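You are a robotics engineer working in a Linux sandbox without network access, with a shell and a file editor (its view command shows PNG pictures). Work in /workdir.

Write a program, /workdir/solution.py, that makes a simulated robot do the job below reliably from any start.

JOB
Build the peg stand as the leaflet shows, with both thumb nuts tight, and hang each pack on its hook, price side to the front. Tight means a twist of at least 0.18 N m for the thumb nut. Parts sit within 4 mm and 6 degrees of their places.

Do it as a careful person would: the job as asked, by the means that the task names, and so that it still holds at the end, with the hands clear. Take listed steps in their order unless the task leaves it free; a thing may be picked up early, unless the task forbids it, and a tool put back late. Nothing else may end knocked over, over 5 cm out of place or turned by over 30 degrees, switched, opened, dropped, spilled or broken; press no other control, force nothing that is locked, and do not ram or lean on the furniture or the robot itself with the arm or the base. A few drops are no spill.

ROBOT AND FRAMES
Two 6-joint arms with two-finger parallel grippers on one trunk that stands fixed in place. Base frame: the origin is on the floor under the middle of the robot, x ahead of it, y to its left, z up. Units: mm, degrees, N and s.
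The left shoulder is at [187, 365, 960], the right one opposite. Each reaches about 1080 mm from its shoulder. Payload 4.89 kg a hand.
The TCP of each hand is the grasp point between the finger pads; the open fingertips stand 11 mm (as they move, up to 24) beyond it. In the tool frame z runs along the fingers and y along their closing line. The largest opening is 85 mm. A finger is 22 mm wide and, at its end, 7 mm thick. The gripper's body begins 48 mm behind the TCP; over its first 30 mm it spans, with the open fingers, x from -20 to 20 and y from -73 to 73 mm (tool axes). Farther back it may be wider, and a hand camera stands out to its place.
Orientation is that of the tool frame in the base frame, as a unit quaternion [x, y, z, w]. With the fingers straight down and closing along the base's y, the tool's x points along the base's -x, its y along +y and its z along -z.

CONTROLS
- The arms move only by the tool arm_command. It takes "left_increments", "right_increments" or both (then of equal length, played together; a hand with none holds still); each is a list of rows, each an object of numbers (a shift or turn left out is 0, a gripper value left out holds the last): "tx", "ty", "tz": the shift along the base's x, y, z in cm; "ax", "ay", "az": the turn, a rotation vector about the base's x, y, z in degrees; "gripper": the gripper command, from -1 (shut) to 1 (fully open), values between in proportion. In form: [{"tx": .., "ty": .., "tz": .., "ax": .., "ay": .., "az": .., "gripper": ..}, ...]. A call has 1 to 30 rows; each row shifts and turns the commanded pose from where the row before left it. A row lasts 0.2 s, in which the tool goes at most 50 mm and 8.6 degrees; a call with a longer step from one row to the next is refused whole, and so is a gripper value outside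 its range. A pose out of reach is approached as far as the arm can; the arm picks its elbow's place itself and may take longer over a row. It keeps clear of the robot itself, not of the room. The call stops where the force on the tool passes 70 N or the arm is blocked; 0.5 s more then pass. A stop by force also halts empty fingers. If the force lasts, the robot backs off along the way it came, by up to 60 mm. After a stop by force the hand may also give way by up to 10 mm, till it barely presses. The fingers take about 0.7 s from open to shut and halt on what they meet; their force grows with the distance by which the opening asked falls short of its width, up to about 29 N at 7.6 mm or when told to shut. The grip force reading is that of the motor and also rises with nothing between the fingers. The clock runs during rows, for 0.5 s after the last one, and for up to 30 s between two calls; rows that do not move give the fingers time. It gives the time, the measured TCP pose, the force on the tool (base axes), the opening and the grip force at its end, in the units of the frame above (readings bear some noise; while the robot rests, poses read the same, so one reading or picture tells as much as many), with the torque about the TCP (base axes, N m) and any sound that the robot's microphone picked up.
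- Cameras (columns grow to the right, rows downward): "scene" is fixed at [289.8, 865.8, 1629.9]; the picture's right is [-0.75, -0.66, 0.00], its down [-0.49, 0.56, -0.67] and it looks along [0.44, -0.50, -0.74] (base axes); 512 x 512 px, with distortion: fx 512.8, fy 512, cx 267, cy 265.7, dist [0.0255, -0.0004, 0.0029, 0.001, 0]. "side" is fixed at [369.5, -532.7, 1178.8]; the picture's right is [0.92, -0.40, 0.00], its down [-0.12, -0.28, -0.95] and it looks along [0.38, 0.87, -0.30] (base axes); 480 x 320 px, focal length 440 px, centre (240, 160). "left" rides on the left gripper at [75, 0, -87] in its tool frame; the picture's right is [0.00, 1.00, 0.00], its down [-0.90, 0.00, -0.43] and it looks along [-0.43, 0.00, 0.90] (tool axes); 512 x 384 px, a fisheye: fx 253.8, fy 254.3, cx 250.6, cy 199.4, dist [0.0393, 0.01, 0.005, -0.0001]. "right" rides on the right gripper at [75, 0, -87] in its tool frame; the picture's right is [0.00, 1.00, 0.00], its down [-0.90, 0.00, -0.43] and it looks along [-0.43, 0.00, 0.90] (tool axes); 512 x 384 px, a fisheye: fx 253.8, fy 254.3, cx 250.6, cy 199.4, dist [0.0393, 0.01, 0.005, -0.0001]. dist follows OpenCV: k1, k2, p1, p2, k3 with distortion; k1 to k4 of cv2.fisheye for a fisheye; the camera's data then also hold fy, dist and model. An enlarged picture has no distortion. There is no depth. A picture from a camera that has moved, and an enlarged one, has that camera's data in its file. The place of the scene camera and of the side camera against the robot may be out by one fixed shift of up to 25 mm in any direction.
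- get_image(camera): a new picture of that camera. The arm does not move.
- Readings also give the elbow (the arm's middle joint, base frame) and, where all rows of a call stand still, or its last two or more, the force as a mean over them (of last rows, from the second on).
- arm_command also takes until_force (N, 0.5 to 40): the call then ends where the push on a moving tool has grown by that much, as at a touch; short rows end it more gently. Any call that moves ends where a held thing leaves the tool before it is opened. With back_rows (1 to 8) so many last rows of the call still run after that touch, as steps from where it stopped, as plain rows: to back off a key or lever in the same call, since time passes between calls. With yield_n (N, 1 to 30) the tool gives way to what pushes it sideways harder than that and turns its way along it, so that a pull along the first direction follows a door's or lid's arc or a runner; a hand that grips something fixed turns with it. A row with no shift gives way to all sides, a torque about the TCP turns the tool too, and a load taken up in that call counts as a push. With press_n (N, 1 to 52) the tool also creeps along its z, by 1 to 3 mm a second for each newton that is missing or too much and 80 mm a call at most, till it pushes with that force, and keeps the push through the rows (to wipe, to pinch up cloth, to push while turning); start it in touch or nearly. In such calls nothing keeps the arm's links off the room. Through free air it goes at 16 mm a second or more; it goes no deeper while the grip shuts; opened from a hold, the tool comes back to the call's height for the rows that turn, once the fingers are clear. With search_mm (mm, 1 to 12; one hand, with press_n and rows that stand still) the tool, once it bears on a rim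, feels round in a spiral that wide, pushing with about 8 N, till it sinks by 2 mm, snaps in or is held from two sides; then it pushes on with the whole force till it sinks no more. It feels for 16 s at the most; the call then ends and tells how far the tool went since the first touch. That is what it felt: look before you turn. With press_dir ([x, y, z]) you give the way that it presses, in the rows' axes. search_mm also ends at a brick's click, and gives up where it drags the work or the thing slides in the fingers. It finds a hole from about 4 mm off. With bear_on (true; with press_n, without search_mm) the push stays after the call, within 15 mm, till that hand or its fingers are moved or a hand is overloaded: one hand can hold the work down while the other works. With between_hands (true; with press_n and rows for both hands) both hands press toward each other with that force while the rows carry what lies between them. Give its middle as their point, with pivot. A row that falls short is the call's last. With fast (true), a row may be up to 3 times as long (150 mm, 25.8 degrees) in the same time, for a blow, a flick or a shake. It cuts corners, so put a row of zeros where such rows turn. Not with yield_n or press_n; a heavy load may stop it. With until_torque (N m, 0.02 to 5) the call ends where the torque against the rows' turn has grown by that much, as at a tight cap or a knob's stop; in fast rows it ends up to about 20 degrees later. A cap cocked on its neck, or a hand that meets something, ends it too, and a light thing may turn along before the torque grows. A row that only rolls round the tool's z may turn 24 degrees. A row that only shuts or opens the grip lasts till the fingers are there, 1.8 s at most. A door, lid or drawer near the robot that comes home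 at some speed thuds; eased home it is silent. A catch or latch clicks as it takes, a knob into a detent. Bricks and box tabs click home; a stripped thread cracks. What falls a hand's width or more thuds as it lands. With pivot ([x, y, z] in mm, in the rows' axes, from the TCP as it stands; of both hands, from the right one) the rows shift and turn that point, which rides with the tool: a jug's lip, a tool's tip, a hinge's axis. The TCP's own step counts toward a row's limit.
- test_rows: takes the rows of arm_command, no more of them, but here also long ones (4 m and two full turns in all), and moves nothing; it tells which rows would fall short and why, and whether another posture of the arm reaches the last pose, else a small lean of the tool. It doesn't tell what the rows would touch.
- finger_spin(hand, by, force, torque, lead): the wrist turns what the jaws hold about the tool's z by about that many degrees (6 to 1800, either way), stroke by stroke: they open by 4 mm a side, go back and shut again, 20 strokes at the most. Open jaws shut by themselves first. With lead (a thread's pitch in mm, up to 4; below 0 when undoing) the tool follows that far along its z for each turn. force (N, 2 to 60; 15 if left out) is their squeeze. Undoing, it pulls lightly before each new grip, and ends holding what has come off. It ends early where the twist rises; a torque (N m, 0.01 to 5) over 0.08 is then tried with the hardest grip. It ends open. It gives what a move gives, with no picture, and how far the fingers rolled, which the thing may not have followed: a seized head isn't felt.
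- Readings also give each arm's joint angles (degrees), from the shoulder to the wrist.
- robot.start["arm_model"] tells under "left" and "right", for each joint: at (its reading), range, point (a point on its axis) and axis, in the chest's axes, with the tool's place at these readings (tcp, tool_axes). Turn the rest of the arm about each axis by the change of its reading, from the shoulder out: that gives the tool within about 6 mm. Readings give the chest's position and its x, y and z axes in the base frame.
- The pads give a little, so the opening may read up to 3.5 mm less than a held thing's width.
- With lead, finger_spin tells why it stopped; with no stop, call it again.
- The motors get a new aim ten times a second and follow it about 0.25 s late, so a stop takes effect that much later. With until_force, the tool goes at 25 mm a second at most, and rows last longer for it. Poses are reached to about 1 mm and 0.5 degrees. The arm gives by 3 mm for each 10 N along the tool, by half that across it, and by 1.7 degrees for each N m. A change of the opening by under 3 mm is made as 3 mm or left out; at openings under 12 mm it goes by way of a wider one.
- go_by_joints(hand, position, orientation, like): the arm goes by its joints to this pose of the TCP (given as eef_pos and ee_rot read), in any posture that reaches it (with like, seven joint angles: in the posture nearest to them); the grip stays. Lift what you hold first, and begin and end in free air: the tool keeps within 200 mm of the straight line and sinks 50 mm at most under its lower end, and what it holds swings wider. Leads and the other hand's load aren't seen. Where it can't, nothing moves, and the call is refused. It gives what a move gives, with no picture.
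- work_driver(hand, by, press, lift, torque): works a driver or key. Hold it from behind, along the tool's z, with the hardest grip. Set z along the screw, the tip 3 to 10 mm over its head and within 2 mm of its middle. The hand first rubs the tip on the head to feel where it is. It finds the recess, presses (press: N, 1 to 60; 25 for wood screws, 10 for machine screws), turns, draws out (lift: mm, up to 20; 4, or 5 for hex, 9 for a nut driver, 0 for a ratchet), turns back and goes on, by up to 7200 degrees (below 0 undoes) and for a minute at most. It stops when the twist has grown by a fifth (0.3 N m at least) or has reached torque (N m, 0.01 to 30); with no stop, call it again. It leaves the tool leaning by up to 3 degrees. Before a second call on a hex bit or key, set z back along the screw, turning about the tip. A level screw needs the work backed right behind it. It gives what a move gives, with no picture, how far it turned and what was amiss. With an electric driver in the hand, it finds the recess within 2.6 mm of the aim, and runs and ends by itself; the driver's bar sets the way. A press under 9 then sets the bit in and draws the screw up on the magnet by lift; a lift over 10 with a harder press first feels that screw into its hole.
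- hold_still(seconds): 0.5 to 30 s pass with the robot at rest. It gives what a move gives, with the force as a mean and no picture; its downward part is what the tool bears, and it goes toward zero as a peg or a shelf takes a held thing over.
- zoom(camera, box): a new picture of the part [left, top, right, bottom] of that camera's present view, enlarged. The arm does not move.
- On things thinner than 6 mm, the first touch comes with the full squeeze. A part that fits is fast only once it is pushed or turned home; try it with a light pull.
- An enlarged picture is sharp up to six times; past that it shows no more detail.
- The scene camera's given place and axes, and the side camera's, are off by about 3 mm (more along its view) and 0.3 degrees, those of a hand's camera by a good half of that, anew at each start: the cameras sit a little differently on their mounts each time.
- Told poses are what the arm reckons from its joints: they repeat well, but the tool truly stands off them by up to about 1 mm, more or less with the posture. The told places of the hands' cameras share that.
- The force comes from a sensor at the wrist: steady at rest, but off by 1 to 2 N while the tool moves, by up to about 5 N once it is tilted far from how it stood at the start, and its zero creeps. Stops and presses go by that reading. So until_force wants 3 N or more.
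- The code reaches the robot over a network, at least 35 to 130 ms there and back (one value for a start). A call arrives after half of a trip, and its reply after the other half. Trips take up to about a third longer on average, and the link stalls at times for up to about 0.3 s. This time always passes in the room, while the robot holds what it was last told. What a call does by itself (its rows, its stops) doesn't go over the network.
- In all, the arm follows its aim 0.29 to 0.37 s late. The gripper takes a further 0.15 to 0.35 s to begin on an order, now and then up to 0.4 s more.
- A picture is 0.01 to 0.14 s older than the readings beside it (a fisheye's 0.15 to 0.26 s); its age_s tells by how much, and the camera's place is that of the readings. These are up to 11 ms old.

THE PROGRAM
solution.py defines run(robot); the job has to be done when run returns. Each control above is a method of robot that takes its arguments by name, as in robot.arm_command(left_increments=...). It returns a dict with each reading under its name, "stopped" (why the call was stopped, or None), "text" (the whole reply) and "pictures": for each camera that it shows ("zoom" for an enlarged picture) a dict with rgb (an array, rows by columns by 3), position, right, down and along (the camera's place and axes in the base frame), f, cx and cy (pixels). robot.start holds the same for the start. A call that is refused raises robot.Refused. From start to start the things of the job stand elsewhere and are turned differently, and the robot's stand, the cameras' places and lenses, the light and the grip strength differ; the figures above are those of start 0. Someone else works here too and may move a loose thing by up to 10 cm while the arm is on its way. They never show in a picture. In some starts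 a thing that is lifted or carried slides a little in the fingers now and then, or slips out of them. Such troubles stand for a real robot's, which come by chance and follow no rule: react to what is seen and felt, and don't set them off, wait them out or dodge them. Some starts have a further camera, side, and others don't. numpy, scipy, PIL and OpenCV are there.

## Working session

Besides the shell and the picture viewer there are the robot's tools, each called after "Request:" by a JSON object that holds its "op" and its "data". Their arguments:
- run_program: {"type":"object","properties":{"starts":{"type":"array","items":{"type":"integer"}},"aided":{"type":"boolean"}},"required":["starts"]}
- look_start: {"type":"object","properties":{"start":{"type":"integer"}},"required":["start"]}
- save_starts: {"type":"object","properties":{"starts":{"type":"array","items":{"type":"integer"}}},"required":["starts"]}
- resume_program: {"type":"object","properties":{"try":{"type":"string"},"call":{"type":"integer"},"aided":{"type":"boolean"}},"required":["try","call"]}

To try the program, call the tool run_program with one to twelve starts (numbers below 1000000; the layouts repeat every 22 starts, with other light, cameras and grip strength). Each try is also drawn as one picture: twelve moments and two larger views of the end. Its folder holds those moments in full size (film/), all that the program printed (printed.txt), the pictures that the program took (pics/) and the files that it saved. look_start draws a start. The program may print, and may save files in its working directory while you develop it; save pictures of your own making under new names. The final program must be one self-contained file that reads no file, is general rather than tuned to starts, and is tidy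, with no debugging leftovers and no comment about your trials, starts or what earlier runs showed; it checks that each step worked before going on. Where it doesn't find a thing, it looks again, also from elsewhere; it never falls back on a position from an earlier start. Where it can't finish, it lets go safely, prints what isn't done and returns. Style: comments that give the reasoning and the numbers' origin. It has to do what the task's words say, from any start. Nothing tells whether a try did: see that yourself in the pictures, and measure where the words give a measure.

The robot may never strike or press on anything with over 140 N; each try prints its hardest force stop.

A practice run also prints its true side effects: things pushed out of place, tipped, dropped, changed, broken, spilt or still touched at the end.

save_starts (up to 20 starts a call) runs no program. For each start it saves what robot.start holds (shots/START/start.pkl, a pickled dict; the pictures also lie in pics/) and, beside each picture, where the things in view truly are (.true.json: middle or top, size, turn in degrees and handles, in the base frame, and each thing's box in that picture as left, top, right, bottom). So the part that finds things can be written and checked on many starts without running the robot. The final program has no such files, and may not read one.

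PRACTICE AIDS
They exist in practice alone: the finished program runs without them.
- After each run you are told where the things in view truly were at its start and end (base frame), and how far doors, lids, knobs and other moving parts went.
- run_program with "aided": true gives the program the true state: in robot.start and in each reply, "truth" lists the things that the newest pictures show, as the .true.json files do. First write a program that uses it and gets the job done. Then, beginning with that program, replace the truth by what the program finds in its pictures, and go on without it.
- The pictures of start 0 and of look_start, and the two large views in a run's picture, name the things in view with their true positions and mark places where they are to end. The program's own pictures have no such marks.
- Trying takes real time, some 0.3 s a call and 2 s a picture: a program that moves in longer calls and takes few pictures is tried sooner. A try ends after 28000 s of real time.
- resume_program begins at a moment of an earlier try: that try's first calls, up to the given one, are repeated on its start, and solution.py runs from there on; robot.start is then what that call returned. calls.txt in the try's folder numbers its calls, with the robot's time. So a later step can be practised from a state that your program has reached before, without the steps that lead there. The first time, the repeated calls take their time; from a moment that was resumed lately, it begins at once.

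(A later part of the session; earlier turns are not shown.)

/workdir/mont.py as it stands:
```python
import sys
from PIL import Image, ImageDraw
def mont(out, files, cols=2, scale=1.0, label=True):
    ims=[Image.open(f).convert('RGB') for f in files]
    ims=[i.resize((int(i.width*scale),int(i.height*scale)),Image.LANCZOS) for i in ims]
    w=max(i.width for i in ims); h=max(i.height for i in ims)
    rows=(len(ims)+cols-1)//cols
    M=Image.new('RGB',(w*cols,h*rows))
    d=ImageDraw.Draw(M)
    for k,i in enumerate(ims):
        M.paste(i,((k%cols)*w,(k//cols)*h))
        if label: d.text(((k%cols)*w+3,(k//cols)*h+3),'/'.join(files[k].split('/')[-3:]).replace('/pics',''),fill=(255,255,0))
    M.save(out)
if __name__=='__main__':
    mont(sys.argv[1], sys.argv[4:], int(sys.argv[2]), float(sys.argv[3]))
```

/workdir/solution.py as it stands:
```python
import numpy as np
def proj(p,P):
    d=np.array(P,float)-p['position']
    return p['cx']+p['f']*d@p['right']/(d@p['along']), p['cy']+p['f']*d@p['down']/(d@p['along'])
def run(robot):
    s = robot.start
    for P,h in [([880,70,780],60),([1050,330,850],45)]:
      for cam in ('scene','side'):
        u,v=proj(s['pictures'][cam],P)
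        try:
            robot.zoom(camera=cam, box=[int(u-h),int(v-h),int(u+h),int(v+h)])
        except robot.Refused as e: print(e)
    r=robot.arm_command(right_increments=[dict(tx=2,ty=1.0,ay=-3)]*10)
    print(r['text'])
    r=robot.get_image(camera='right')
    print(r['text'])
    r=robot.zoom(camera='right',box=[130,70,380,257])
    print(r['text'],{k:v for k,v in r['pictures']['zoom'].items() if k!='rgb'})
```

View /workdir/v/a.png

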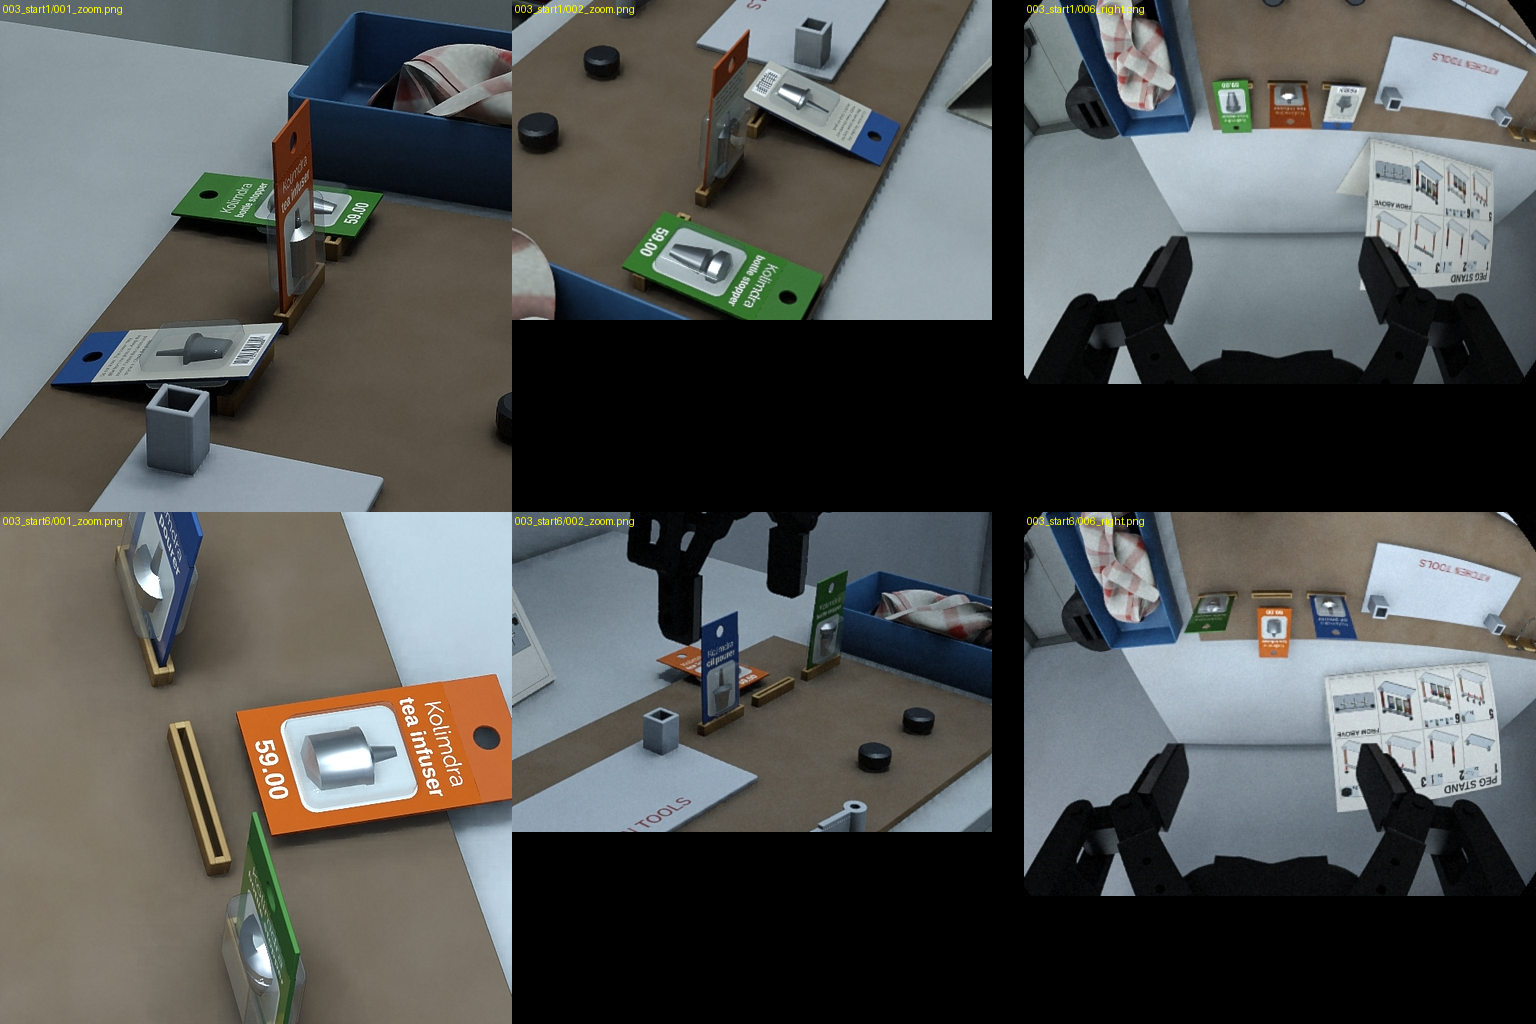

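```bash
mkdir -p /workdir/dev; cd /workdir; cat > dev/lib0.py <<'E'
import numpy as np, cv2, pickle, time
from scipy.spatial.transform import Rotation as Rot
X,Y,Z=np.eye(3)
def unit(v):
    v=np.asarray(v,float); return v/np.linalg.norm(v)
def rot(axis,deg): return Rot.from_rotvec(unit(axis)*np.radians(deg)).as_matrix()
def frame(z,y):
    z=unit(z); y=unit(y-np.dot(y,z)*z); return np.column_stack([np.cross(y,z),y,z])
DOWN=frame(-Z,Y)
CAM_T=np.array([75.,0,-87]); CAM_A=unit([-0.4312,0,0.9023])
def project(p,P):
    d=np.atleast_2d(np.asarray(P,float))-p['position']
    x,y,z=d@p['right'],d@p['down'],d@p['along']
    m=p.get('model')
    if m=='fisheye':
        r=np.hypot(x,y); th=np.arctan2(r,z); k=p['dist']
        s=th*(1+k[0]*th**2+k[1]*th**4+k[2]*th**6+k[3]*th**8)/np.maximum(r,1e-9)
        a,b=x*s,y*s
    else:
        a,b=x/z,y/z
        if m=='radial':
            k=p['dist']; r2=a*a+b*b; s=1+k[0]*r2+k[1]*r2**2+k[4]*r2**3
            a,b=a*s+2*k[2]*a*b+k[3]*(r2+2*a*a), b*s+k[2]*(r2+2*b*b)+2*k[3]*a*b
    return np.column_stack([p['cx']+p['f']*a,p['cy']+p.get('fy',p['f'])*b])
class Rig:
    def __init__(s,robot):
        s.robot=robot; s.r=dict(robot.start); s.cams=dict(robot.start['pictures']); s.n=0
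    def call(s,name,**k):
        r=getattr(s.robot,name)(**k); s.n+=1
        s.r.update({a:b for a,b in r.items() if a!='pictures'})
        return r
    def pose(s,h): return np.array(s.r[h+'_eef_pos'],float),Rot.from_quat(s.r[h+'_ee_rot']).as_matrix()
    def rows(s,h,p=None,R=None,step=40,grip=None,astep=7):
        p0,R0=s.pose(h)
        d=np.zeros(3) if p is None else np.asarray(p,float)-p0
        w=np.zeros(3) if R is None else np.degrees(Rot.from_matrix(R@R0.T).as_rotvec())
        n=int(max(1,np.ceil(np.linalg.norm(d)/step),np.ceil(np.linalg.norm(w)/astep)))
        row=dict(zip(('tx','ty','tz','ax','ay','az'),map(float,np.r_[d/10/n,w/n])))
        if grip is not None: row['gripper']=float(grip)
        return [row]*n
    def move(s,h,p=None,R=None,step=40,grip=None,still=0,**k):
        rows=s.rows(h,p,R,step,grip)+[{}]*still
        for i in range(0,len(rows),30):
            r=s.call('arm_command',**{h+'_increments':rows[i:i+30]},**k)
            if r['stopped']: print('STOP',r['stopped']); break
        return r
    def grip(s,h,w):
        return s.call('arm_command',**{h+'_increments':[dict(gripper=float(np.clip(w/42.5-1,-1,1)))]})
    def cam(s,h):
        c=dict(s.cams[h])
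        if h in('left','right'):
            p,R=s.pose(h); c.update(position=p+R@CAM_T,along=R@CAM_A,right=R[:,1],down=np.cross(R@CAM_A,R[:,1]))
        return c
    def zoom(s,h,P,half):
        c=s.cam(h); u,v=project(c,P)[0]
        H,W=c['rgb'].shape[:2]
        a=c['f']*half/np.linalg.norm(P-c['position']); b=a*H/W
        box=[int(max(0,u-a)),int(max(0,v-b)),int(min(W,u+a)),int(min(H,v+b))]
        r=s.call('zoom',camera=h,box=box); print('zoom',s.n,h,P,box,r['text'][:12])
        return r['pictures']['zoom']
    def view_pose(s,P,dist,elev,azim,flip=False):
        d=np.array([np.cos(np.radians(elev))*np.cos(np.radians(azim)),np.cos(np.radians(elev))*np.sin(np.radians(azim)),-np.sin(np.radians(elev))])
        y=np.array([-np.sin(np.radians(azim)),np.cos(np.radians(azim)),0])*(-1 if flip else 1)
        Rc=frame(d,y); R=Rc@frame(CAM_A,Y).T
        return np.asarray(P)-d*dist-R@CAM_T,R
E
cat > dev/exp.py <<'E'
def run(robot):
    g=Rig(robot); t0=time.time()
    def view(h,P,dist,elev,azim,halves,flip=False,others=()):
        P=np.array(P,float)
        p,R=g.view_pose(P,dist,elev,azim,flip)
        p0,_=g.pose(h)
        if p[2]<1000 or p0[2]<1000:
            g.move(h,[p0[0],p0[1],max(p0[2],1020)]); g.move(h,[p[0],p[1],max(p[2],1020)],R)
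        g.move(h,p,R)
        print('at',np.round(p),np.round(g.pose(h)[0]-p,1),np.round(np.degrees(Rot.from_matrix(g.pose(h)[1]@R.T).as_rotvec()),2),g.r[h+'_joint angles'],time.time()-t0,g.r['clock'])
        for hf in halves: g.zoom(h,P,hf)
        for Q,hf in others: g.zoom(h,np.array(Q,float),hf)
    g.move('left',[600,500,1090])
    view('left',[710,610,940],180,55,0,[40])
    view('left',[861,670,781],260,64.5,0,[60,130],others=[([710,610,760],40)])
    view('left',[823,370,760],330,80,0,[190],others=[([860,500,790],40),([860,240,790],40)])
    view('left',[860,500,780],180,64.5,0,[32])
    view('left',[704,438,761],240,45,0,[170,60],others=[([710,330,761],50),([698,550,761],50)])
    view('left',[704,438,761],260,88,0,[170,60],others=[([710,330,761],50),([698,550,761],50)])
    view('left',[861,595,781],220,35,90,[55])
    view('left',[1040,300,840],260,45,0,[200,100],others=[([1010,190,790],60),([1010,290,790],60)])
    g.move('left',[650,500,1090],DOWN)
    view('right',[715,45,758],170,50,0,[30])
    view('right',[715,45,758],170,88,0,[30])
    view('right',[855,68,805],240,40,0,[85])
    view('right',[855,68,805],240,88,0,[50])
E
cat dev/lib0.py dev/exp.py > solution.py
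```

```text
(no output)
```

Request:
{"op": "run_program", "data": {"starts": [0]}}

```text
start 0: the program ran to its end; ended at 66 s after 61 calls; force stops 0; side effects: none; picture: runs/004_start0/film.png
truly, at the start (base frame, mm): stand post middle [710.0, 700.0, 854.0], turned -90.0 degrees; stand post middle [710.0, 610.0, 854.0], turned -90.0 degrees; notched rail middle [704.0, 438.0, 761.0], turned 93.0 degrees; display hook middle [861.0, 745.0, 781.0], turned -90.0 degrees; tea infuser pack middle [855.0, 68.0, 805.0], turned -90.0 degrees; display hook middle [861.0, 670.0, 781.0], turned -90.0 degrees; bottle stopper pack middle [855.0, -19.0, 805.0], turned -90.0 degrees; display hook middle [861.0, 595.0, 781.0], turned -90.0 degrees; oil pourer pack middle [855.0, 155.0, 805.0], turned -90.0 degrees; thumb nut middle [715.0, 130.0, 758.0], turned -90.0 degrees; thumb nut middle [715.0, 45.0, 758.0], turned -90.0 degrees; tea towel middle [773.0, -147.0, 780.0], its own corners [[745.0, -114.0, 745.0], [868.0, -192.0, 745.0], [837.0, -108.0, 745.0], [672.0, -121.0, 745.0]], 17% lying open; blue towel tub middle [790.0, -165.0, 767.0], turned -90.0 degrees
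truly, at the end (base frame, mm): stand post middle [710.0, 700.0, 854.0], turned -90.0 degrees; stand post middle [710.0, 610.0, 854.0], turned -90.0 degrees; notched rail middle [704.0, 438.0, 761.0], turned 93.0 degrees; display hook middle [861.0, 745.0, 781.0], turned -90.0 degrees; tea infuser pack middle [855.0, 68.0, 805.0], turned -90.0 degrees; display hook middle [861.0, 670.0, 781.0], turned -90.0 degrees; bottle stopper pack middle [855.0, -19.0, 805.0], turned -90.0 degrees; display hook middle [861.0, 595.0, 781.0], turned -90.0 degrees; oil pourer pack middle [855.0, 155.0, 805.0], turned -90.0 degrees; thumb nut middle [715.0, 130.0, 758.0], turned -90.0 degrees; thumb nut middle [715.0, 45.0, 758.0], turned -90.0 degrees; tea towel middle [773.0, -147.0, 780.0], its own corners [[745.0, -114.0, 745.0], [868.0, -192.0, 745.0], [837.0, -108.0, 745.0], [672.0, -121.0, 745.0]], 17% lying open; blue towel tub middle [790.0, -165.0, 767.0], turned -90.0 degrees; brown work board middle [795.0, 370.0, 764.0], turned -90.0 degrees; stand foot middle [823.0, 370.0, 769.0], turned -90.0 degrees
 -5.8] 8.893182516098022 13.8
zoom 13 left [823. 370. 760.] [105, 90, 396, 309] 1.49 times; 
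zoom 14 left [860. 500. 790.] [322, 209, 382, 254] 7.14 times; 
zoom 15 left [860. 240. 790.] [119, 209, 179, 254] 7.14 times; 
at [857. 500. 855.] [0.1 0.  0.6] [-0.11  0.07 -0.11] [-15.4, 49.6, 0.0, 61.0, 110.4, 89.9, -15.5] 13.055057048797607 18.6
zoom 19 left [860. 500. 780.] [205, 165, 295, 232] 5.61 times; 
at [634. 438. 874.] [ 0.2 -0.4  0.6] [0.   0.12 0.  ] [-17.8, 16.9, 0.0, 122.1, 157.6, 84.2, -16.8] 16.245850563049316 24.2
zoom 23 left [704. 438. 761.] [71, 64, 430, 333] 1.10 times; 
zoom 24 left [704. 438. 761.] [187, 151, 314, 246] 3.91 times; 
zoom 25 left [710. 330. 761.] [97, 167, 192, 238] 4.49 times; 
zoom 26 left [698. 550. 761.] [315, 158, 412, 231] 4.30 times; 
at [729. 438. 911.] [-0.2  0.2  0.1] [-0.14  0.11 -0.09] [-11.5, 42.0, 0.0, 63.2, 81.9, 94.5, -10.6] 21.455063104629517 29.9
zoom 30 left [704. 438. 761.] [84, 75, 416, 324] 1.24 times; 
zoom 31 left [704. 438. 761.] [192, 156, 309, 243] 4.27 times; 
zoom 32 left [710. 330. 761.] [105, 171, 195, 239] 4.82 times; 
zoom 33 left [698. 550. 761.] [309, 160, 399, 227] 4.78 times; 
at [861. 523. 868.] [0.4 0.7 0.2] [0.03 0.16 0.04] [-8.5, 51.2, 0.0, 62.2, 118.0, 119.1, 80.3] 27.421543836593628 37.2
zoom 37 left [861. 595. 781.] [187, 150, 314, 246] 3.91 times; 
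at [956. 300. 967.] [ 0.6  0.2 -0.2] [-0.07  0.12 -0.25] [-1.1, 51.5, 0.0, 47.7, 118.5, 89.5, -1.2] 31.15108370780945 43.5
zoom 41 left [1040.  300.  840.] [55, 52, 446, 346] 0.95 times; 
zoom 42 left [1040.  300.  840.] [153, 126, 348, 272] 2.45 times; 
zoom 43 left [1010.  190.  790.] [103, 112, 205, 188] 4.11 times; 
zoom 44 left [1010.  290.  790.] [187, 106, 296, 188] 4.44 times; 
at [700.  45. 823.] [0.2 0.2 0.2] [ 0.14 -0.02 -0.21] [28.3, 46.4, 0.0, 77.4, 136.7, 96.8, 27.8] 37.080512046813965 51.4
zoom 49 right [715.  45. 758.] [205, 165, 294, 232] 5.67 times; 
at [743.  45. 818.] [-0.9 -0.2  0.6] [-0.14 -0.11 -0.09] [22.4, 76.3, 0.0, 11.2, 65.5, 81.5, 20.7] 40.43855953216553 57.1
zoom 53 right [715.  45. 758.] [206, 167, 295, 233] 5.67 times; 
at [775.  68. 911.] [ 0.1 -0.3 -0.5] [0.09 0.22 0.14] [28.5, 48.4, 0.0, 63.8, 133.9, 101.3, 26.3] 43.48566722869873 62.4
zoom 57 right [855.  68. 805.] [160, 132, 340, 267] 2.68 times; 
at [881.  68. 935.] [-66.4  -0.5  83.3] [ 2.000e-02 -3.054e+01  1.100e-01] [25.1, 66.7, 0.0, 5.6, 78.6, 93.0, 24.8] 46.027623891830444 66.3
zoom 61 right [855.  68. 805.] [210, 128, 291, 188] 6.12 times;
```

```bash
cd /workdir; P=runs/004_start0/pics; ls $P | grep -c png; ls $P/*zoom.png | tr '\n' ' ' | sed 's/runs.004_start0.pics.//g'; F=($P/*zoom.png); python3 mont.py v/a.png 3 1 ${F[@]:0:9}; python3 mont.py v/b.png 3 1 ${F[@]:9:9};python3 mont.py v/c.png 3 1 ${F[@]:18:9}
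```

```text
29
003_zoom.png 008_zoom.png 009_zoom.png 010_zoom.png 015_zoom.png 016_zoom.png 017_zoom.png 022_zoom.png 027_zoom.png 028_zoom.png 029_zoom.png 030_zoom.png 035_zoom.png 036_zoom.png 037_zoom.png 038_zoom.png 043_zoom.png 048_zoom.png 049_zoom.png 050_zoom.png 051_zoom.png 057_zoom.png 062_zoom.png 067_zoom.png 072_zoom.png 
```

View /workdir/v/a.png

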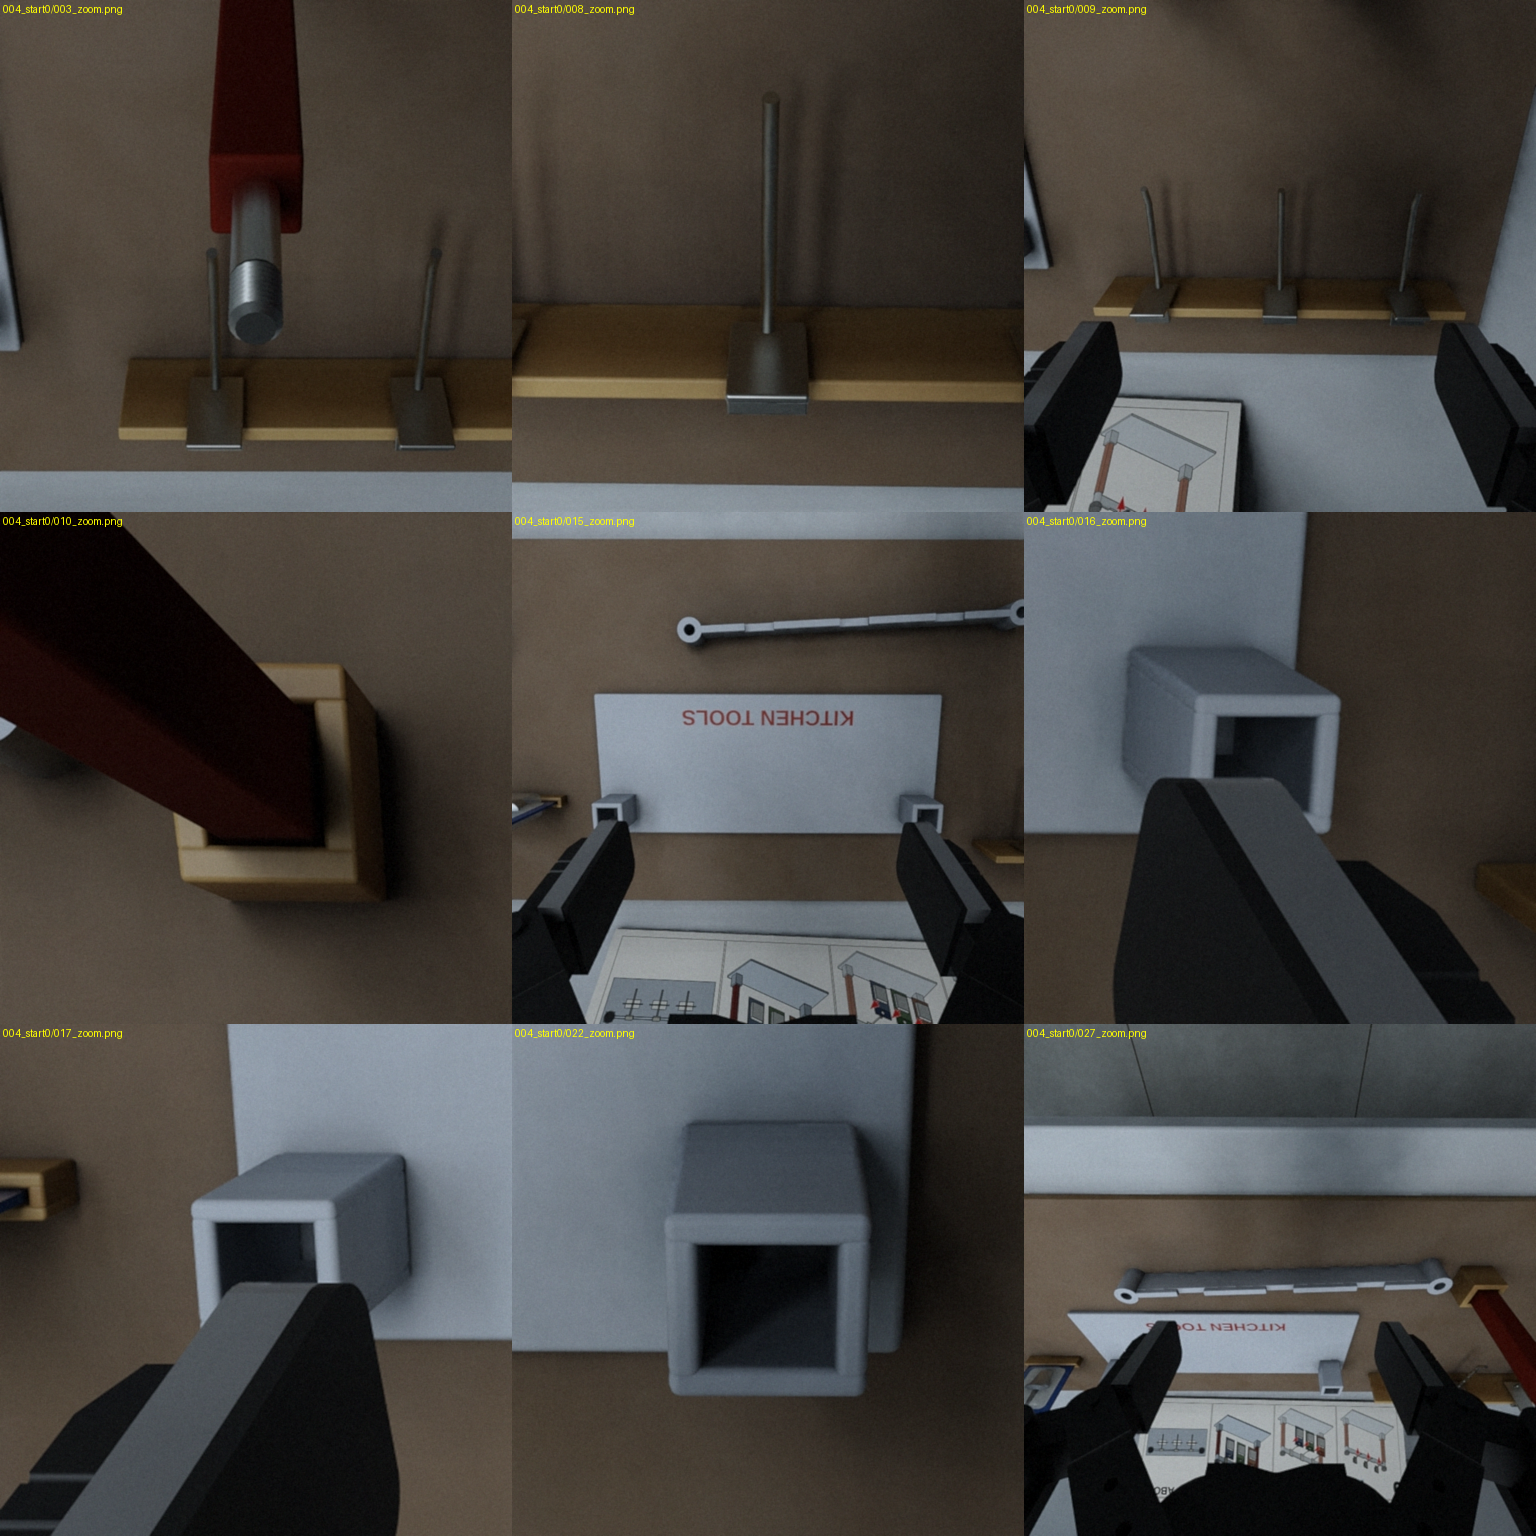

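View /workdir/v/b.png

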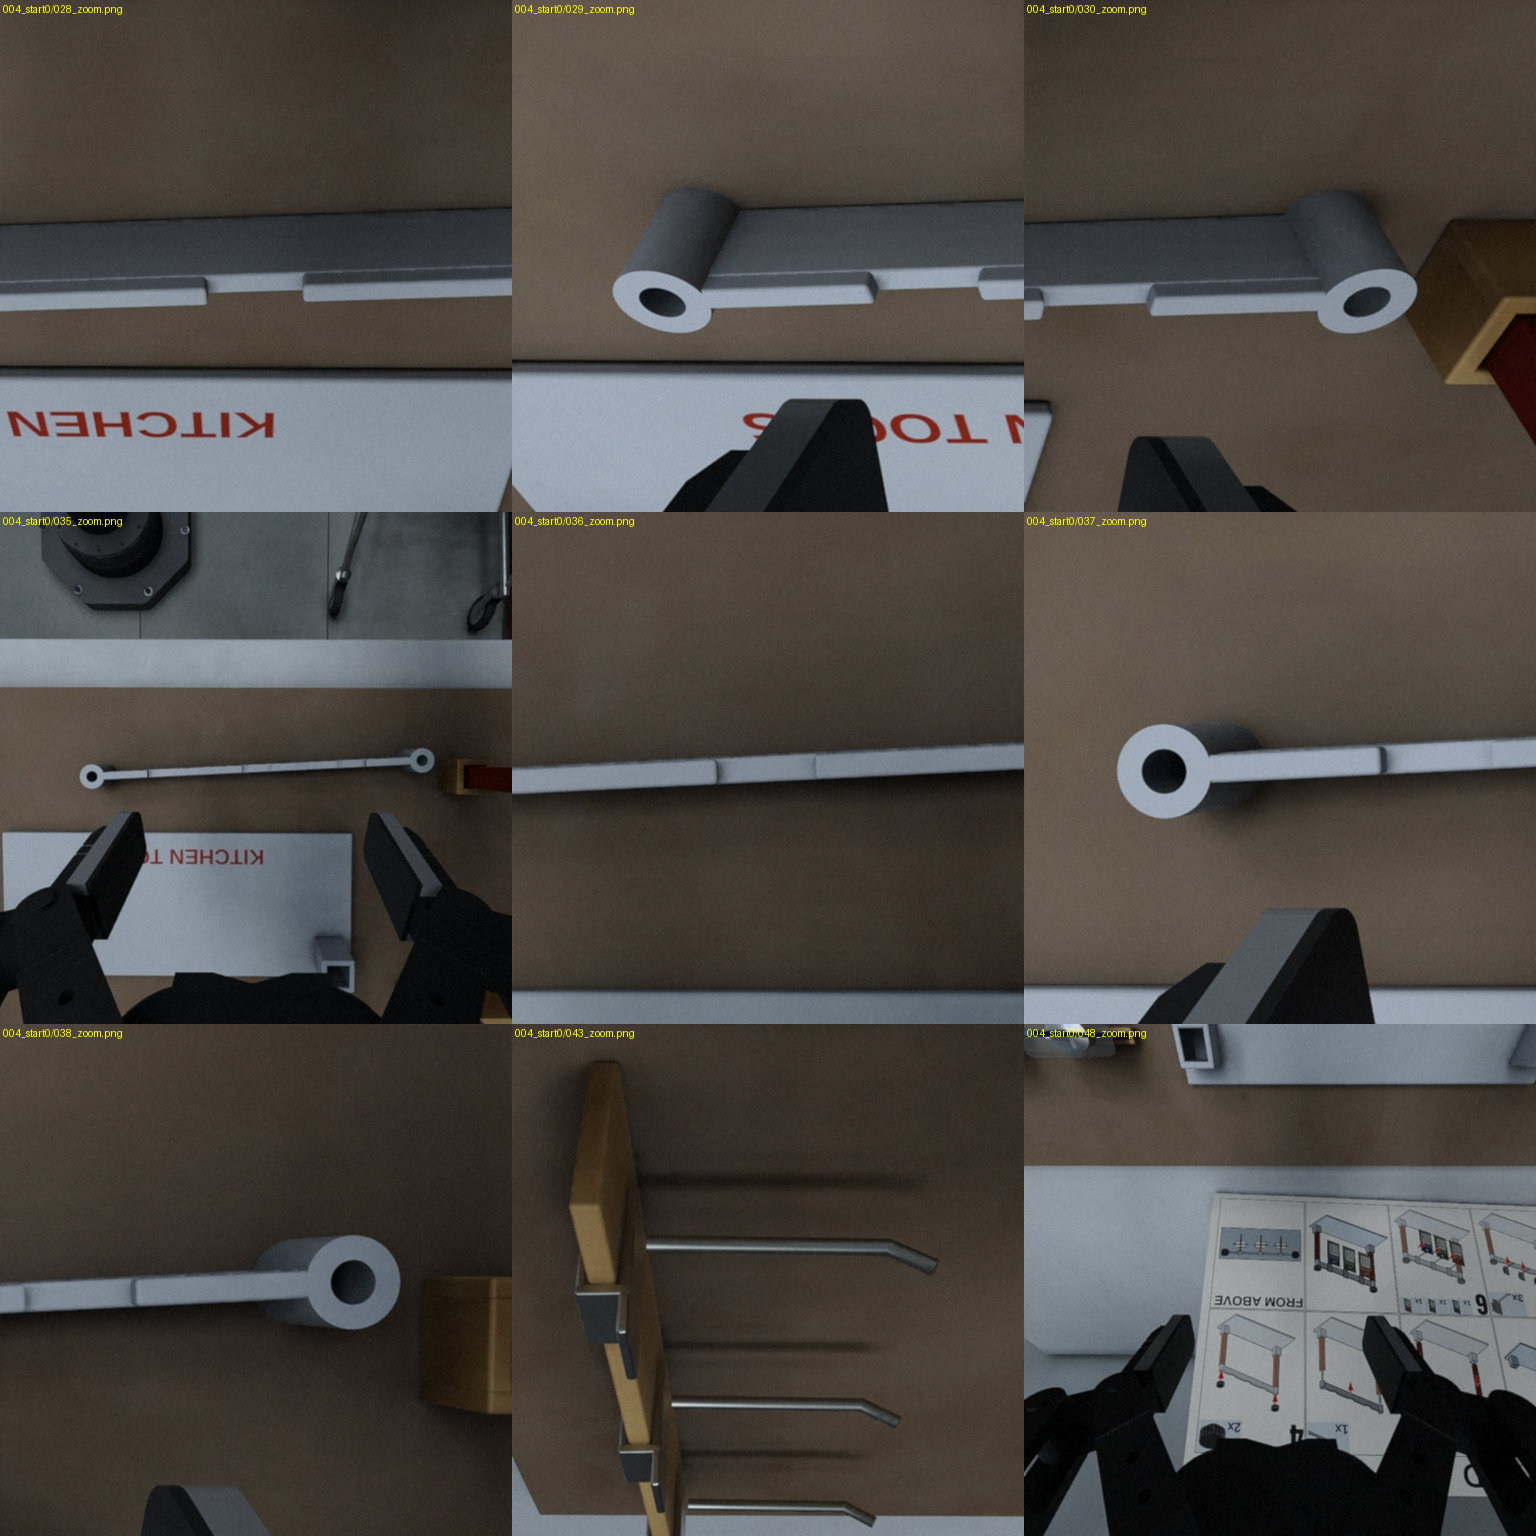

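View /workdir/v/c.png

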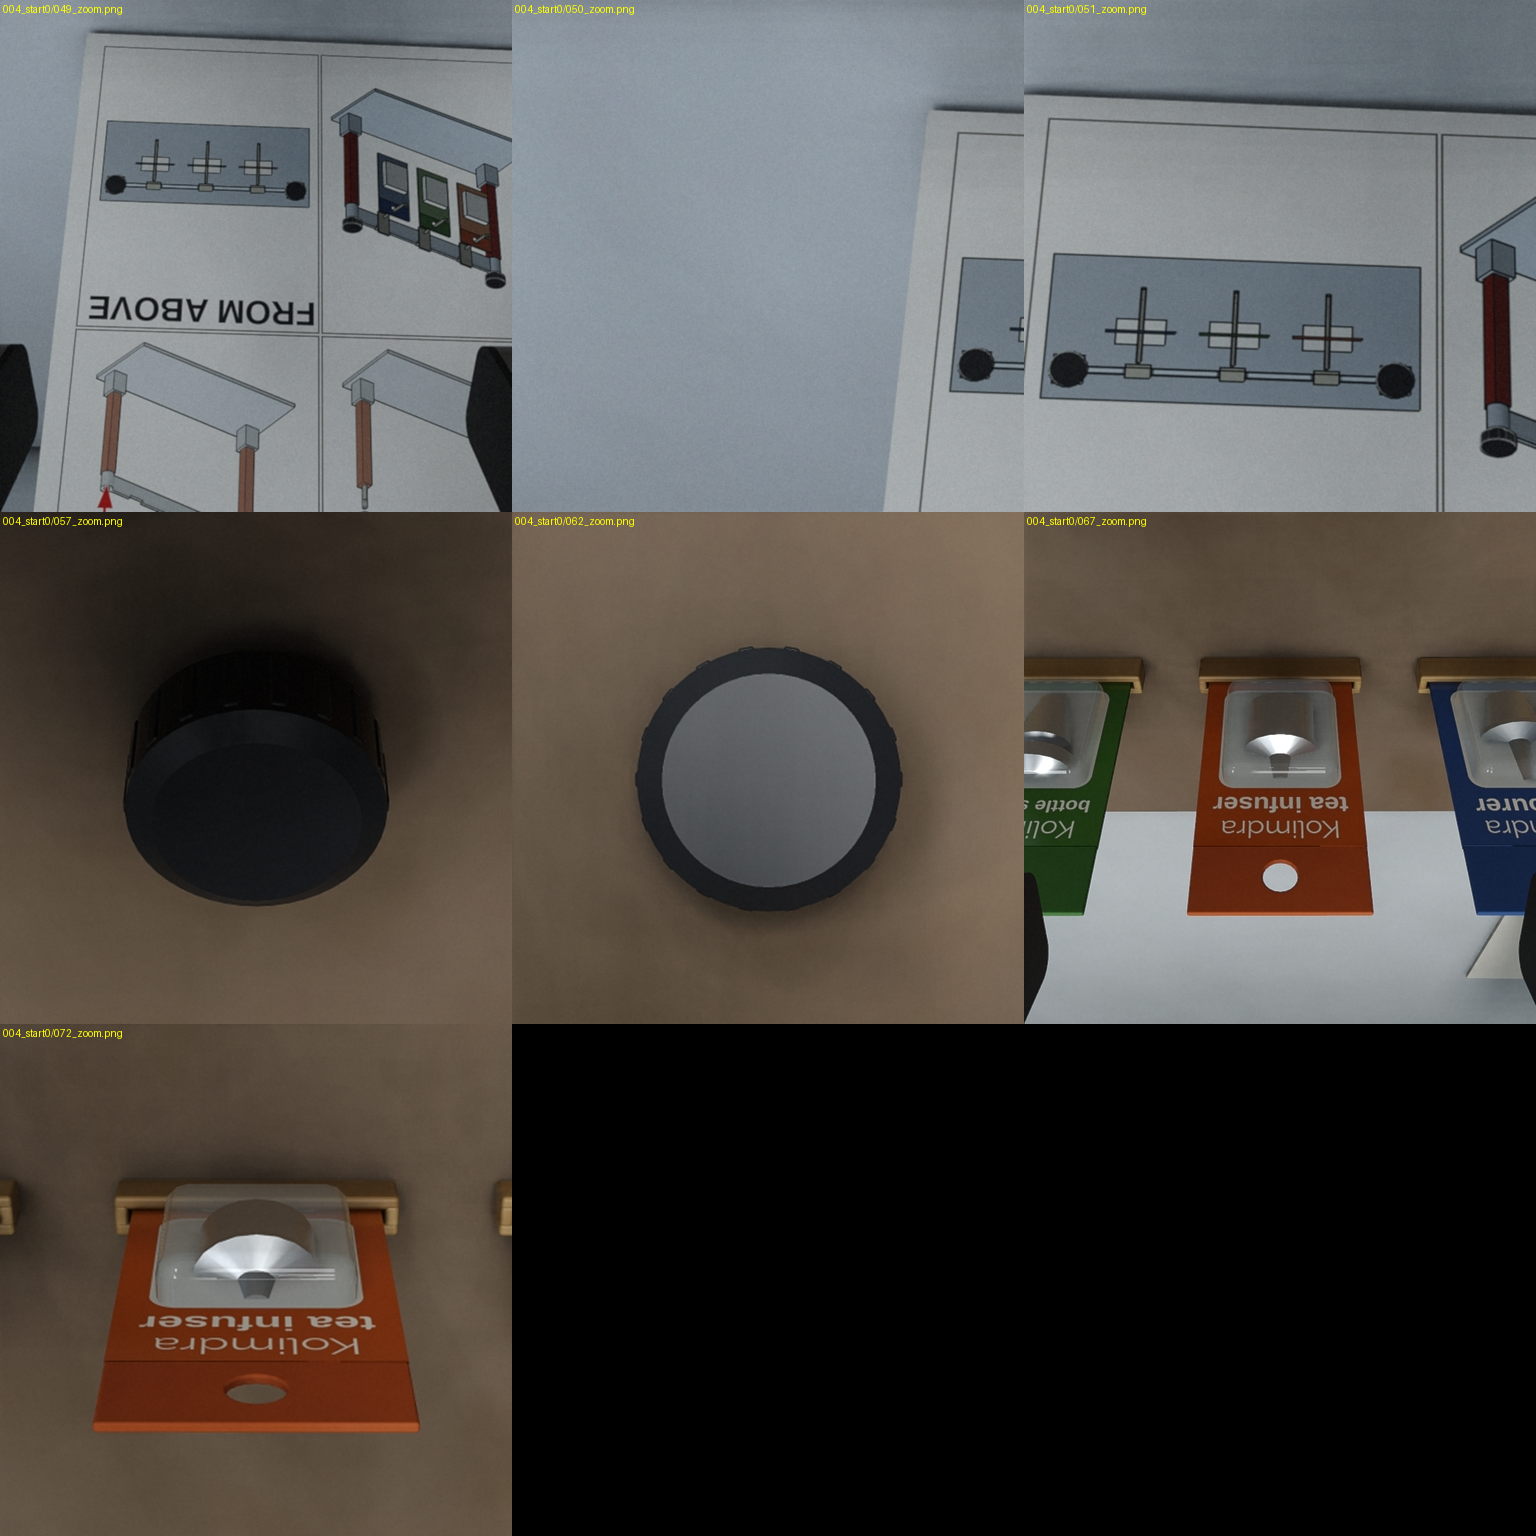

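```bash
cd /workdir; cat > dev/meas.py <<'E'
import json,numpy as np,cv2,sys
sys.path.insert(0,'/workdir/dev')
from lib0 import *
def load(f):
    f=f.replace('.png','').replace('.json','')
    c=json.load(open(f+'.json'))
    for k in('position','right','down','along'): c[k]=np.array(c[k],float)
    c['rgb']=cv2.imread(f+'.png')[...,::-1].copy(); return c
def ray(c,u,v): return c['along']+c['right']*(u-c['cx'])/c['f']+c['down']*(v-c['cy'])/c['f']
def hit(c,u,v,ax,val):
    d=ray(c,u,v); return np.round(c['position']+d*(val-c['position'][ax])/d[ax],1)
def rectify(c,o,ex,ey,w,h,res):
    o,ex,ey=[np.array(a,float) for a in (o,ex,ey)]
    a,b=np.meshgrid(np.arange(-w/2,w/2,res),np.arange(-h/2,h/2,res))
    uv=project(c,o+a.reshape(-1,1)*ex+b.reshape(-1,1)*ey).astype(np.float32).reshape(a.shape+(2,))
    return cv2.remap(c['rgb'],uv[...,0],uv[...,1],cv2.INTER_CUBIC)
E
python3 - <<'E'
import sys; sys.path.insert(0,'dev')
from meas import *
P='runs/004_start0/pics/'
c=load(P+'003_zoom'); print('post',hit(c,210,156,0,702),hit(c,303,156,0,702),hit(c,256,232,0,718),'top',hit(c,256,327,0,710),hit(c,229,320,0,710),hit(c,283,320,0,710),'chamf',hit(c,237,327,0,710),hit(c,275,327,0,710),'thread',hit(c,256,260,0,706))
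c=load(P+'022_zoom'); f=lambda u,v,z=790:hit(c,u-512,v-1024,2,z)
print('socket in',f(697,1244),f(838,1244),f(698,1368),f(835,1368),'out',f(666,1214),f(871,1214),f(670,1395),f(865,1395),'base',f(688,1123,754),f(852,1123,754),'plate',f(903,1352,754))
c=load(P+'015_zoom'); f=lambda u,v,z=754:hit(c,u-512,v-512,2,z)
print('plate',f(595,694),f(941,696),f(606,832),f(930,833),'sock',f(607,813,790),f(927,814,790),'board',f(700,538,749),f(700,901,749))
c=load(P+'037_zoom'); f=lambda u,v,z=774:hit(c,u-1024,v-512,2,z)
print('boss',f(1117,771),f(1211,771),f(1164,724),f(1164,818),'hole',f(1142,771),f(1186,771),'bar',f(1300,750),f(1300,777),'notch',f(1383,760),f(1493,755))
c=load(P+'038_zoom'); f=lambda u,v,z=774:hit(c,u,v-1024,2,z)
print('boss',f(353,1282),'notch',f(134,1292),f(23,1298))
c=load(P+'036_zoom'); f=lambda u,v,z=774:hit(c,u-512,v-512,2,z)
print('notch',f(717,772),f(815,767))
c=load(P+'028_zoom'); f=lambda u,v,x=701.5:hit(c,u,v-0,0,x)
print('rail side',f(255,216),f(255,277),f(200,291),f(200,304,706.5),f(255,291,706.5),f(207,291),f(304,287))
c=load(P+'043_zoom'); f=lambda u,v,y=595:hit(c,u-512,v-1024,1,y)
print('hook prong',f(646,1244),f(890,1246),f(936,1267),f(760,1238),f(760,1251))
print('saddle',[f(u,v,585) for u,v in [(577,1293),(627,1291),(584,1290),(617,1290),(620,1332),(628,1330),(580,1255),(635,1245)]],'far',[f(u,v,605) for u,v in [(587,1342),(620,1342),(628,1379),(636,1379)]])
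print('bar',[f(u,v,565) for u,v in [(570,1205),(597,1205),(593,1063),(619,1063)]])
c=load(P+'008_zoom'); f=lambda u,v,ax,val:hit(c,u-512,v,ax,val)
print('hook top',f(728,397,2,801),f(808,397,2,801),f(768,414,2,790),f(734,323,0,891),f(767,333,0,891),f(770,98,2,771),'bar',f(600,378,2,787),f(600,395,2,787),f(600,305,2,749))
c=load(P+'067_zoom'); f=lambda u,v,x=854:hit(c,u-1024,v-512,0,x)
print('pack',f(1187,912),f(1373,912),f(1280,915,856),'hole',f(1263,877),f(1298,877),f(1280,860),f(1280,892),'seam',f(1280,846),'win',f(1219,780),f(1341,780),f(1280,788),'blister',f(1226,760,844),f(1334,760,844),f(1280,678,844),'holder',f(1200,680,850),f(1361,680,850),f(1280,658,850))
c=load(P+'062_zoom'); f=lambda u,v,z:hit(c,u-512,v-512,2,z)
print('nut',f(662,780,767),f(876,780,767),f(637,780,764),f(901,780,764))
c=load(P+'051_zoom'); im=c['rgb']
H=cv2.getPerspectiveTransform(np.float32([[30,254],[397,267],[396,411],[16,398]]),np.float32([[0,0],[300,0],[300,125],[0,125]]))
print(cv2.perspectiveTransform(np.float32([[[44,369],[371,381],[114,371],[208,374],[302,378],[117,332],[210,335],[303,338],[120,288],[212,291],[305,294],[92,318],[142,346]]]),H).round(1))
E
```

```text
post [702.  602.4 922.6] [702.  618.1 922.7] [718.  610.1 921.7] top [710.  610.  958.7] [710.  606.1 957. ] [710.  614.  957.1] chamf [710.  607.3 958.7] [710.  612.8 958.7] thread [706.  610.1 947.4]
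socket in [850.1 491.  790. ] [850.1 507.7 790. ] [866.8 490.7 790. ] [866.8 507.6 790. ] out [846.2 487.5 790. ] [846.3 511.5 790. ] [870.6 487.2 790. ] [870.6 511.4 790. ] base [847.4 488.1 754. ] [847.5 511.1 754. ] plate [883.9 519.6 754. ]
plate [758.7 221.1 754. ] [761.1 519.2 754. ] [883.  221.3 754. ] [884.6 518.4 754. ] sock [854.3 239.5 790. ] [855.6 498.8 790. ] board [633.6 314.9 749. ] [954.4 304.3 749. ]
boss [709.2 297.5 774. ] [709.2 316.6 774. ] [699.6 307.2 774. ] [718.8 306.9 774. ] hole [709.2 302.6 774. ] [709.2 311.5 774. ] bar [705.  334.8 774. ] [710.5 334.7 774. ] notch [707.  351.6 774. ] [706.1 374.  774. ]
boss [697.  568.2 774. ] notch [698.9 523.5 774. ] [700.1 500.8 774. ]
notch [703.7 426.1 774. ] [702.6 448.6 774. ]
rail side [701.5 437.2 748.1] [701.5 437.2 769.5] [701.5 424.4 774. ] [706.5 424.2 773.5] [706.5 437.2 769.3] [701.5 426.  774. ] [701.5 448.6 772.7]
hook prong [888.7 595.  770.5] [833.1 595.  771.2] [823.2 595.  777.1] [862.8 595.  768.8] [862.7 595.  772.6]
saddle [array([900.7, 585. , 791. ]), array([890.3, 585. , 790.5]), array([899.3, 585. , 790.2]), array([892.4, 585. , 790.2]), array([890.9, 585. , 800.6]), array([889.3, 585. , 800.1]), array([901.1, 585. , 781.1]), array([889.6, 585. , 778.5])] far [array([901.6, 605. , 790.6]), array([894.2, 605. , 790.6]), array([891.6, 605. , 800.1]), array([889.9, 605. , 800.1])]
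bar [array([899.7, 565. , 783.9]), array([894.4, 565. , 783.9]), array([899.2, 565. , 743.6]), array([893.5, 565. , 743.6])]
hook top [888.6 660.2 801. ] [888.4 679.2 801. ] [900.7 669.7 790. ] [891.  660.4 760.5] [891.  669.4 765.9] [824.3 669.7 771. ] bar [892.2 627.6 787. ] [897.3 627.3 787. ] [891.8 622.2 749. ]
pack [854.   40.7 860.9] [854.   96.2 861. ] [856.   68.5 860.8] hole [854.   63.2 848.9] [854.   74.1 848.9] [854.   68.5 842.7] [854.   68.5 854.2] seam [854.   68.5 837.4] win [854.   47.4 810.2] [854.   89.6 810.2] [854.   68.5 813.7] blister [844.   50.4 809.6] [844.   86.6 809.7] [844.   68.5 769.2] holder [850.   37.6 763.7] [850.   99.8 763.8] [850.   68.5 750.9]
nut [715.9  33.9 767. ] [715.9  57.8 767. ] [716.   30.8 764. ] [716.   60.9 764. ]
[[[ 19.9  99.8]
  [279.9 100.4]
  [ 75.4  99.4]
  [150.1  99.2]
  [224.9  99.9]
  [ 75.5  65.9]
  [150.1  65.7]
  [224.8  65.5]
  [ 75.3  27.4]
  [149.8  27.2]
  [225.3  27. ]
  [ 54.6  54.6]
  [ 96.2  77.3]]]
```

```bash
cd /workdir
cat > dev/exp.py <<'E'
def run(robot):
    g=Rig(robot); t0=time.time(); h='left'
    def st(tag):
        p,R=g.pose(h)
        print(f"{g.n} {tag}: p{p} F{g.r[h+'_wrist_force']} T{g.r[h+'_torque']} w{g.r[h+'_width']} gf{g.r[h+'_grasp_force']} q{g.r[h+'_ee_rot']} stop={g.r['stopped']} t={g.r['clock']}",[l for l in g.r['text'].split('\n') if not l.startswith(('left_','right_','chest','clock','left joints','right joints'))])
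    def fine(p,R):
        for i in range(3):
            g.move(h,p,R,still=1); st('fine')
            if np.linalg.norm(g.pose(h)[0]-p)<0.25: break
    def truth(n): print([ (t['centre'],t['yaw'],t['tilt']) for t in g.r.get('truth',[]) if n in t['name']])
    g.move(h,[600,600,1090],DOWN); st('a')
    g.move(h,still=3); st('zero')
    for i in range(3):
        g.call('arm_command',left_increments=[dict(tx=0.03)]); st('+0.3')
    for py,sy in((610,240),(700,500)):
        g.move(h,[710,py,1010],DOWN,grip=0); st('over')
        g.zoom(h,np.array([710,py,930]),40)
        fine(np.array([710,py,990]),DOWN)
        g.move(h,[710,py,917.5],DOWN,step=20); st('down')
        g.grip(h,0); st('shut')
        g.move(h,[710,py,1000],step=15); st('up')
        g.zoom(h,np.array([710,py,900]),70);g.zoom(h,np.array([710,py,835]),40); truth('post')
        g.move(h,[860,sy,1000],DOWN); 
        fine(np.array([860,sy,917.5+41+5]),DOWN)
        g.zoom(h,np.array([860,sy,795]),35); truth('post')
        g.move(h,[860,sy,915],step=4,until_force=6); st('in')
        g.move(h,still=2); st('still')
        g.grip(h,45); st('open')
        g.move(h,[860,sy,1020]); g.zoom(h,np.array([860,sy,945]),40); truth('post')
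    rail=[t for t in robot.start['truth'] if 'rail' in t['name']][0]
    c=np.array(rail['centre']); a=(rail['yaw']%180)-90
    R=rot(Z,a+90)@DOWN
    g.move(h,[c[0],c[1],1020],R,grip=-0.3); st('over')
    fine(np.array([c[0],c[1],820]),R)
    g.move(h,[c[0],c[1],777],R,step=15); st('down')
    g.grip(h,0); st('shut')
    g.move(h,[c[0],c[1],1030],step=25); st('up')
    g.call('get_image',camera=h); truth('rail')
    R=rot(Z,90)@DOWN
    g.move(h,[860,370,1030],R)
    fine(np.array([860,370,965+28+4]),R)
    g.call('get_image',camera=h); truth('rail');g.zoom('scene',np.array([860,370,950]),170)
    g.move(h,[860,370,950],step=4,until_force=6); st('on')
    g.grip(h,30); st('open')
    g.move(h,[860,370,1050]);g.zoom('scene',np.array([860,370,950]),170); truth('rail'); truth('post')
E
cat dev/lib0.py dev/exp.py > solution.py
```

```text
(no output)
```

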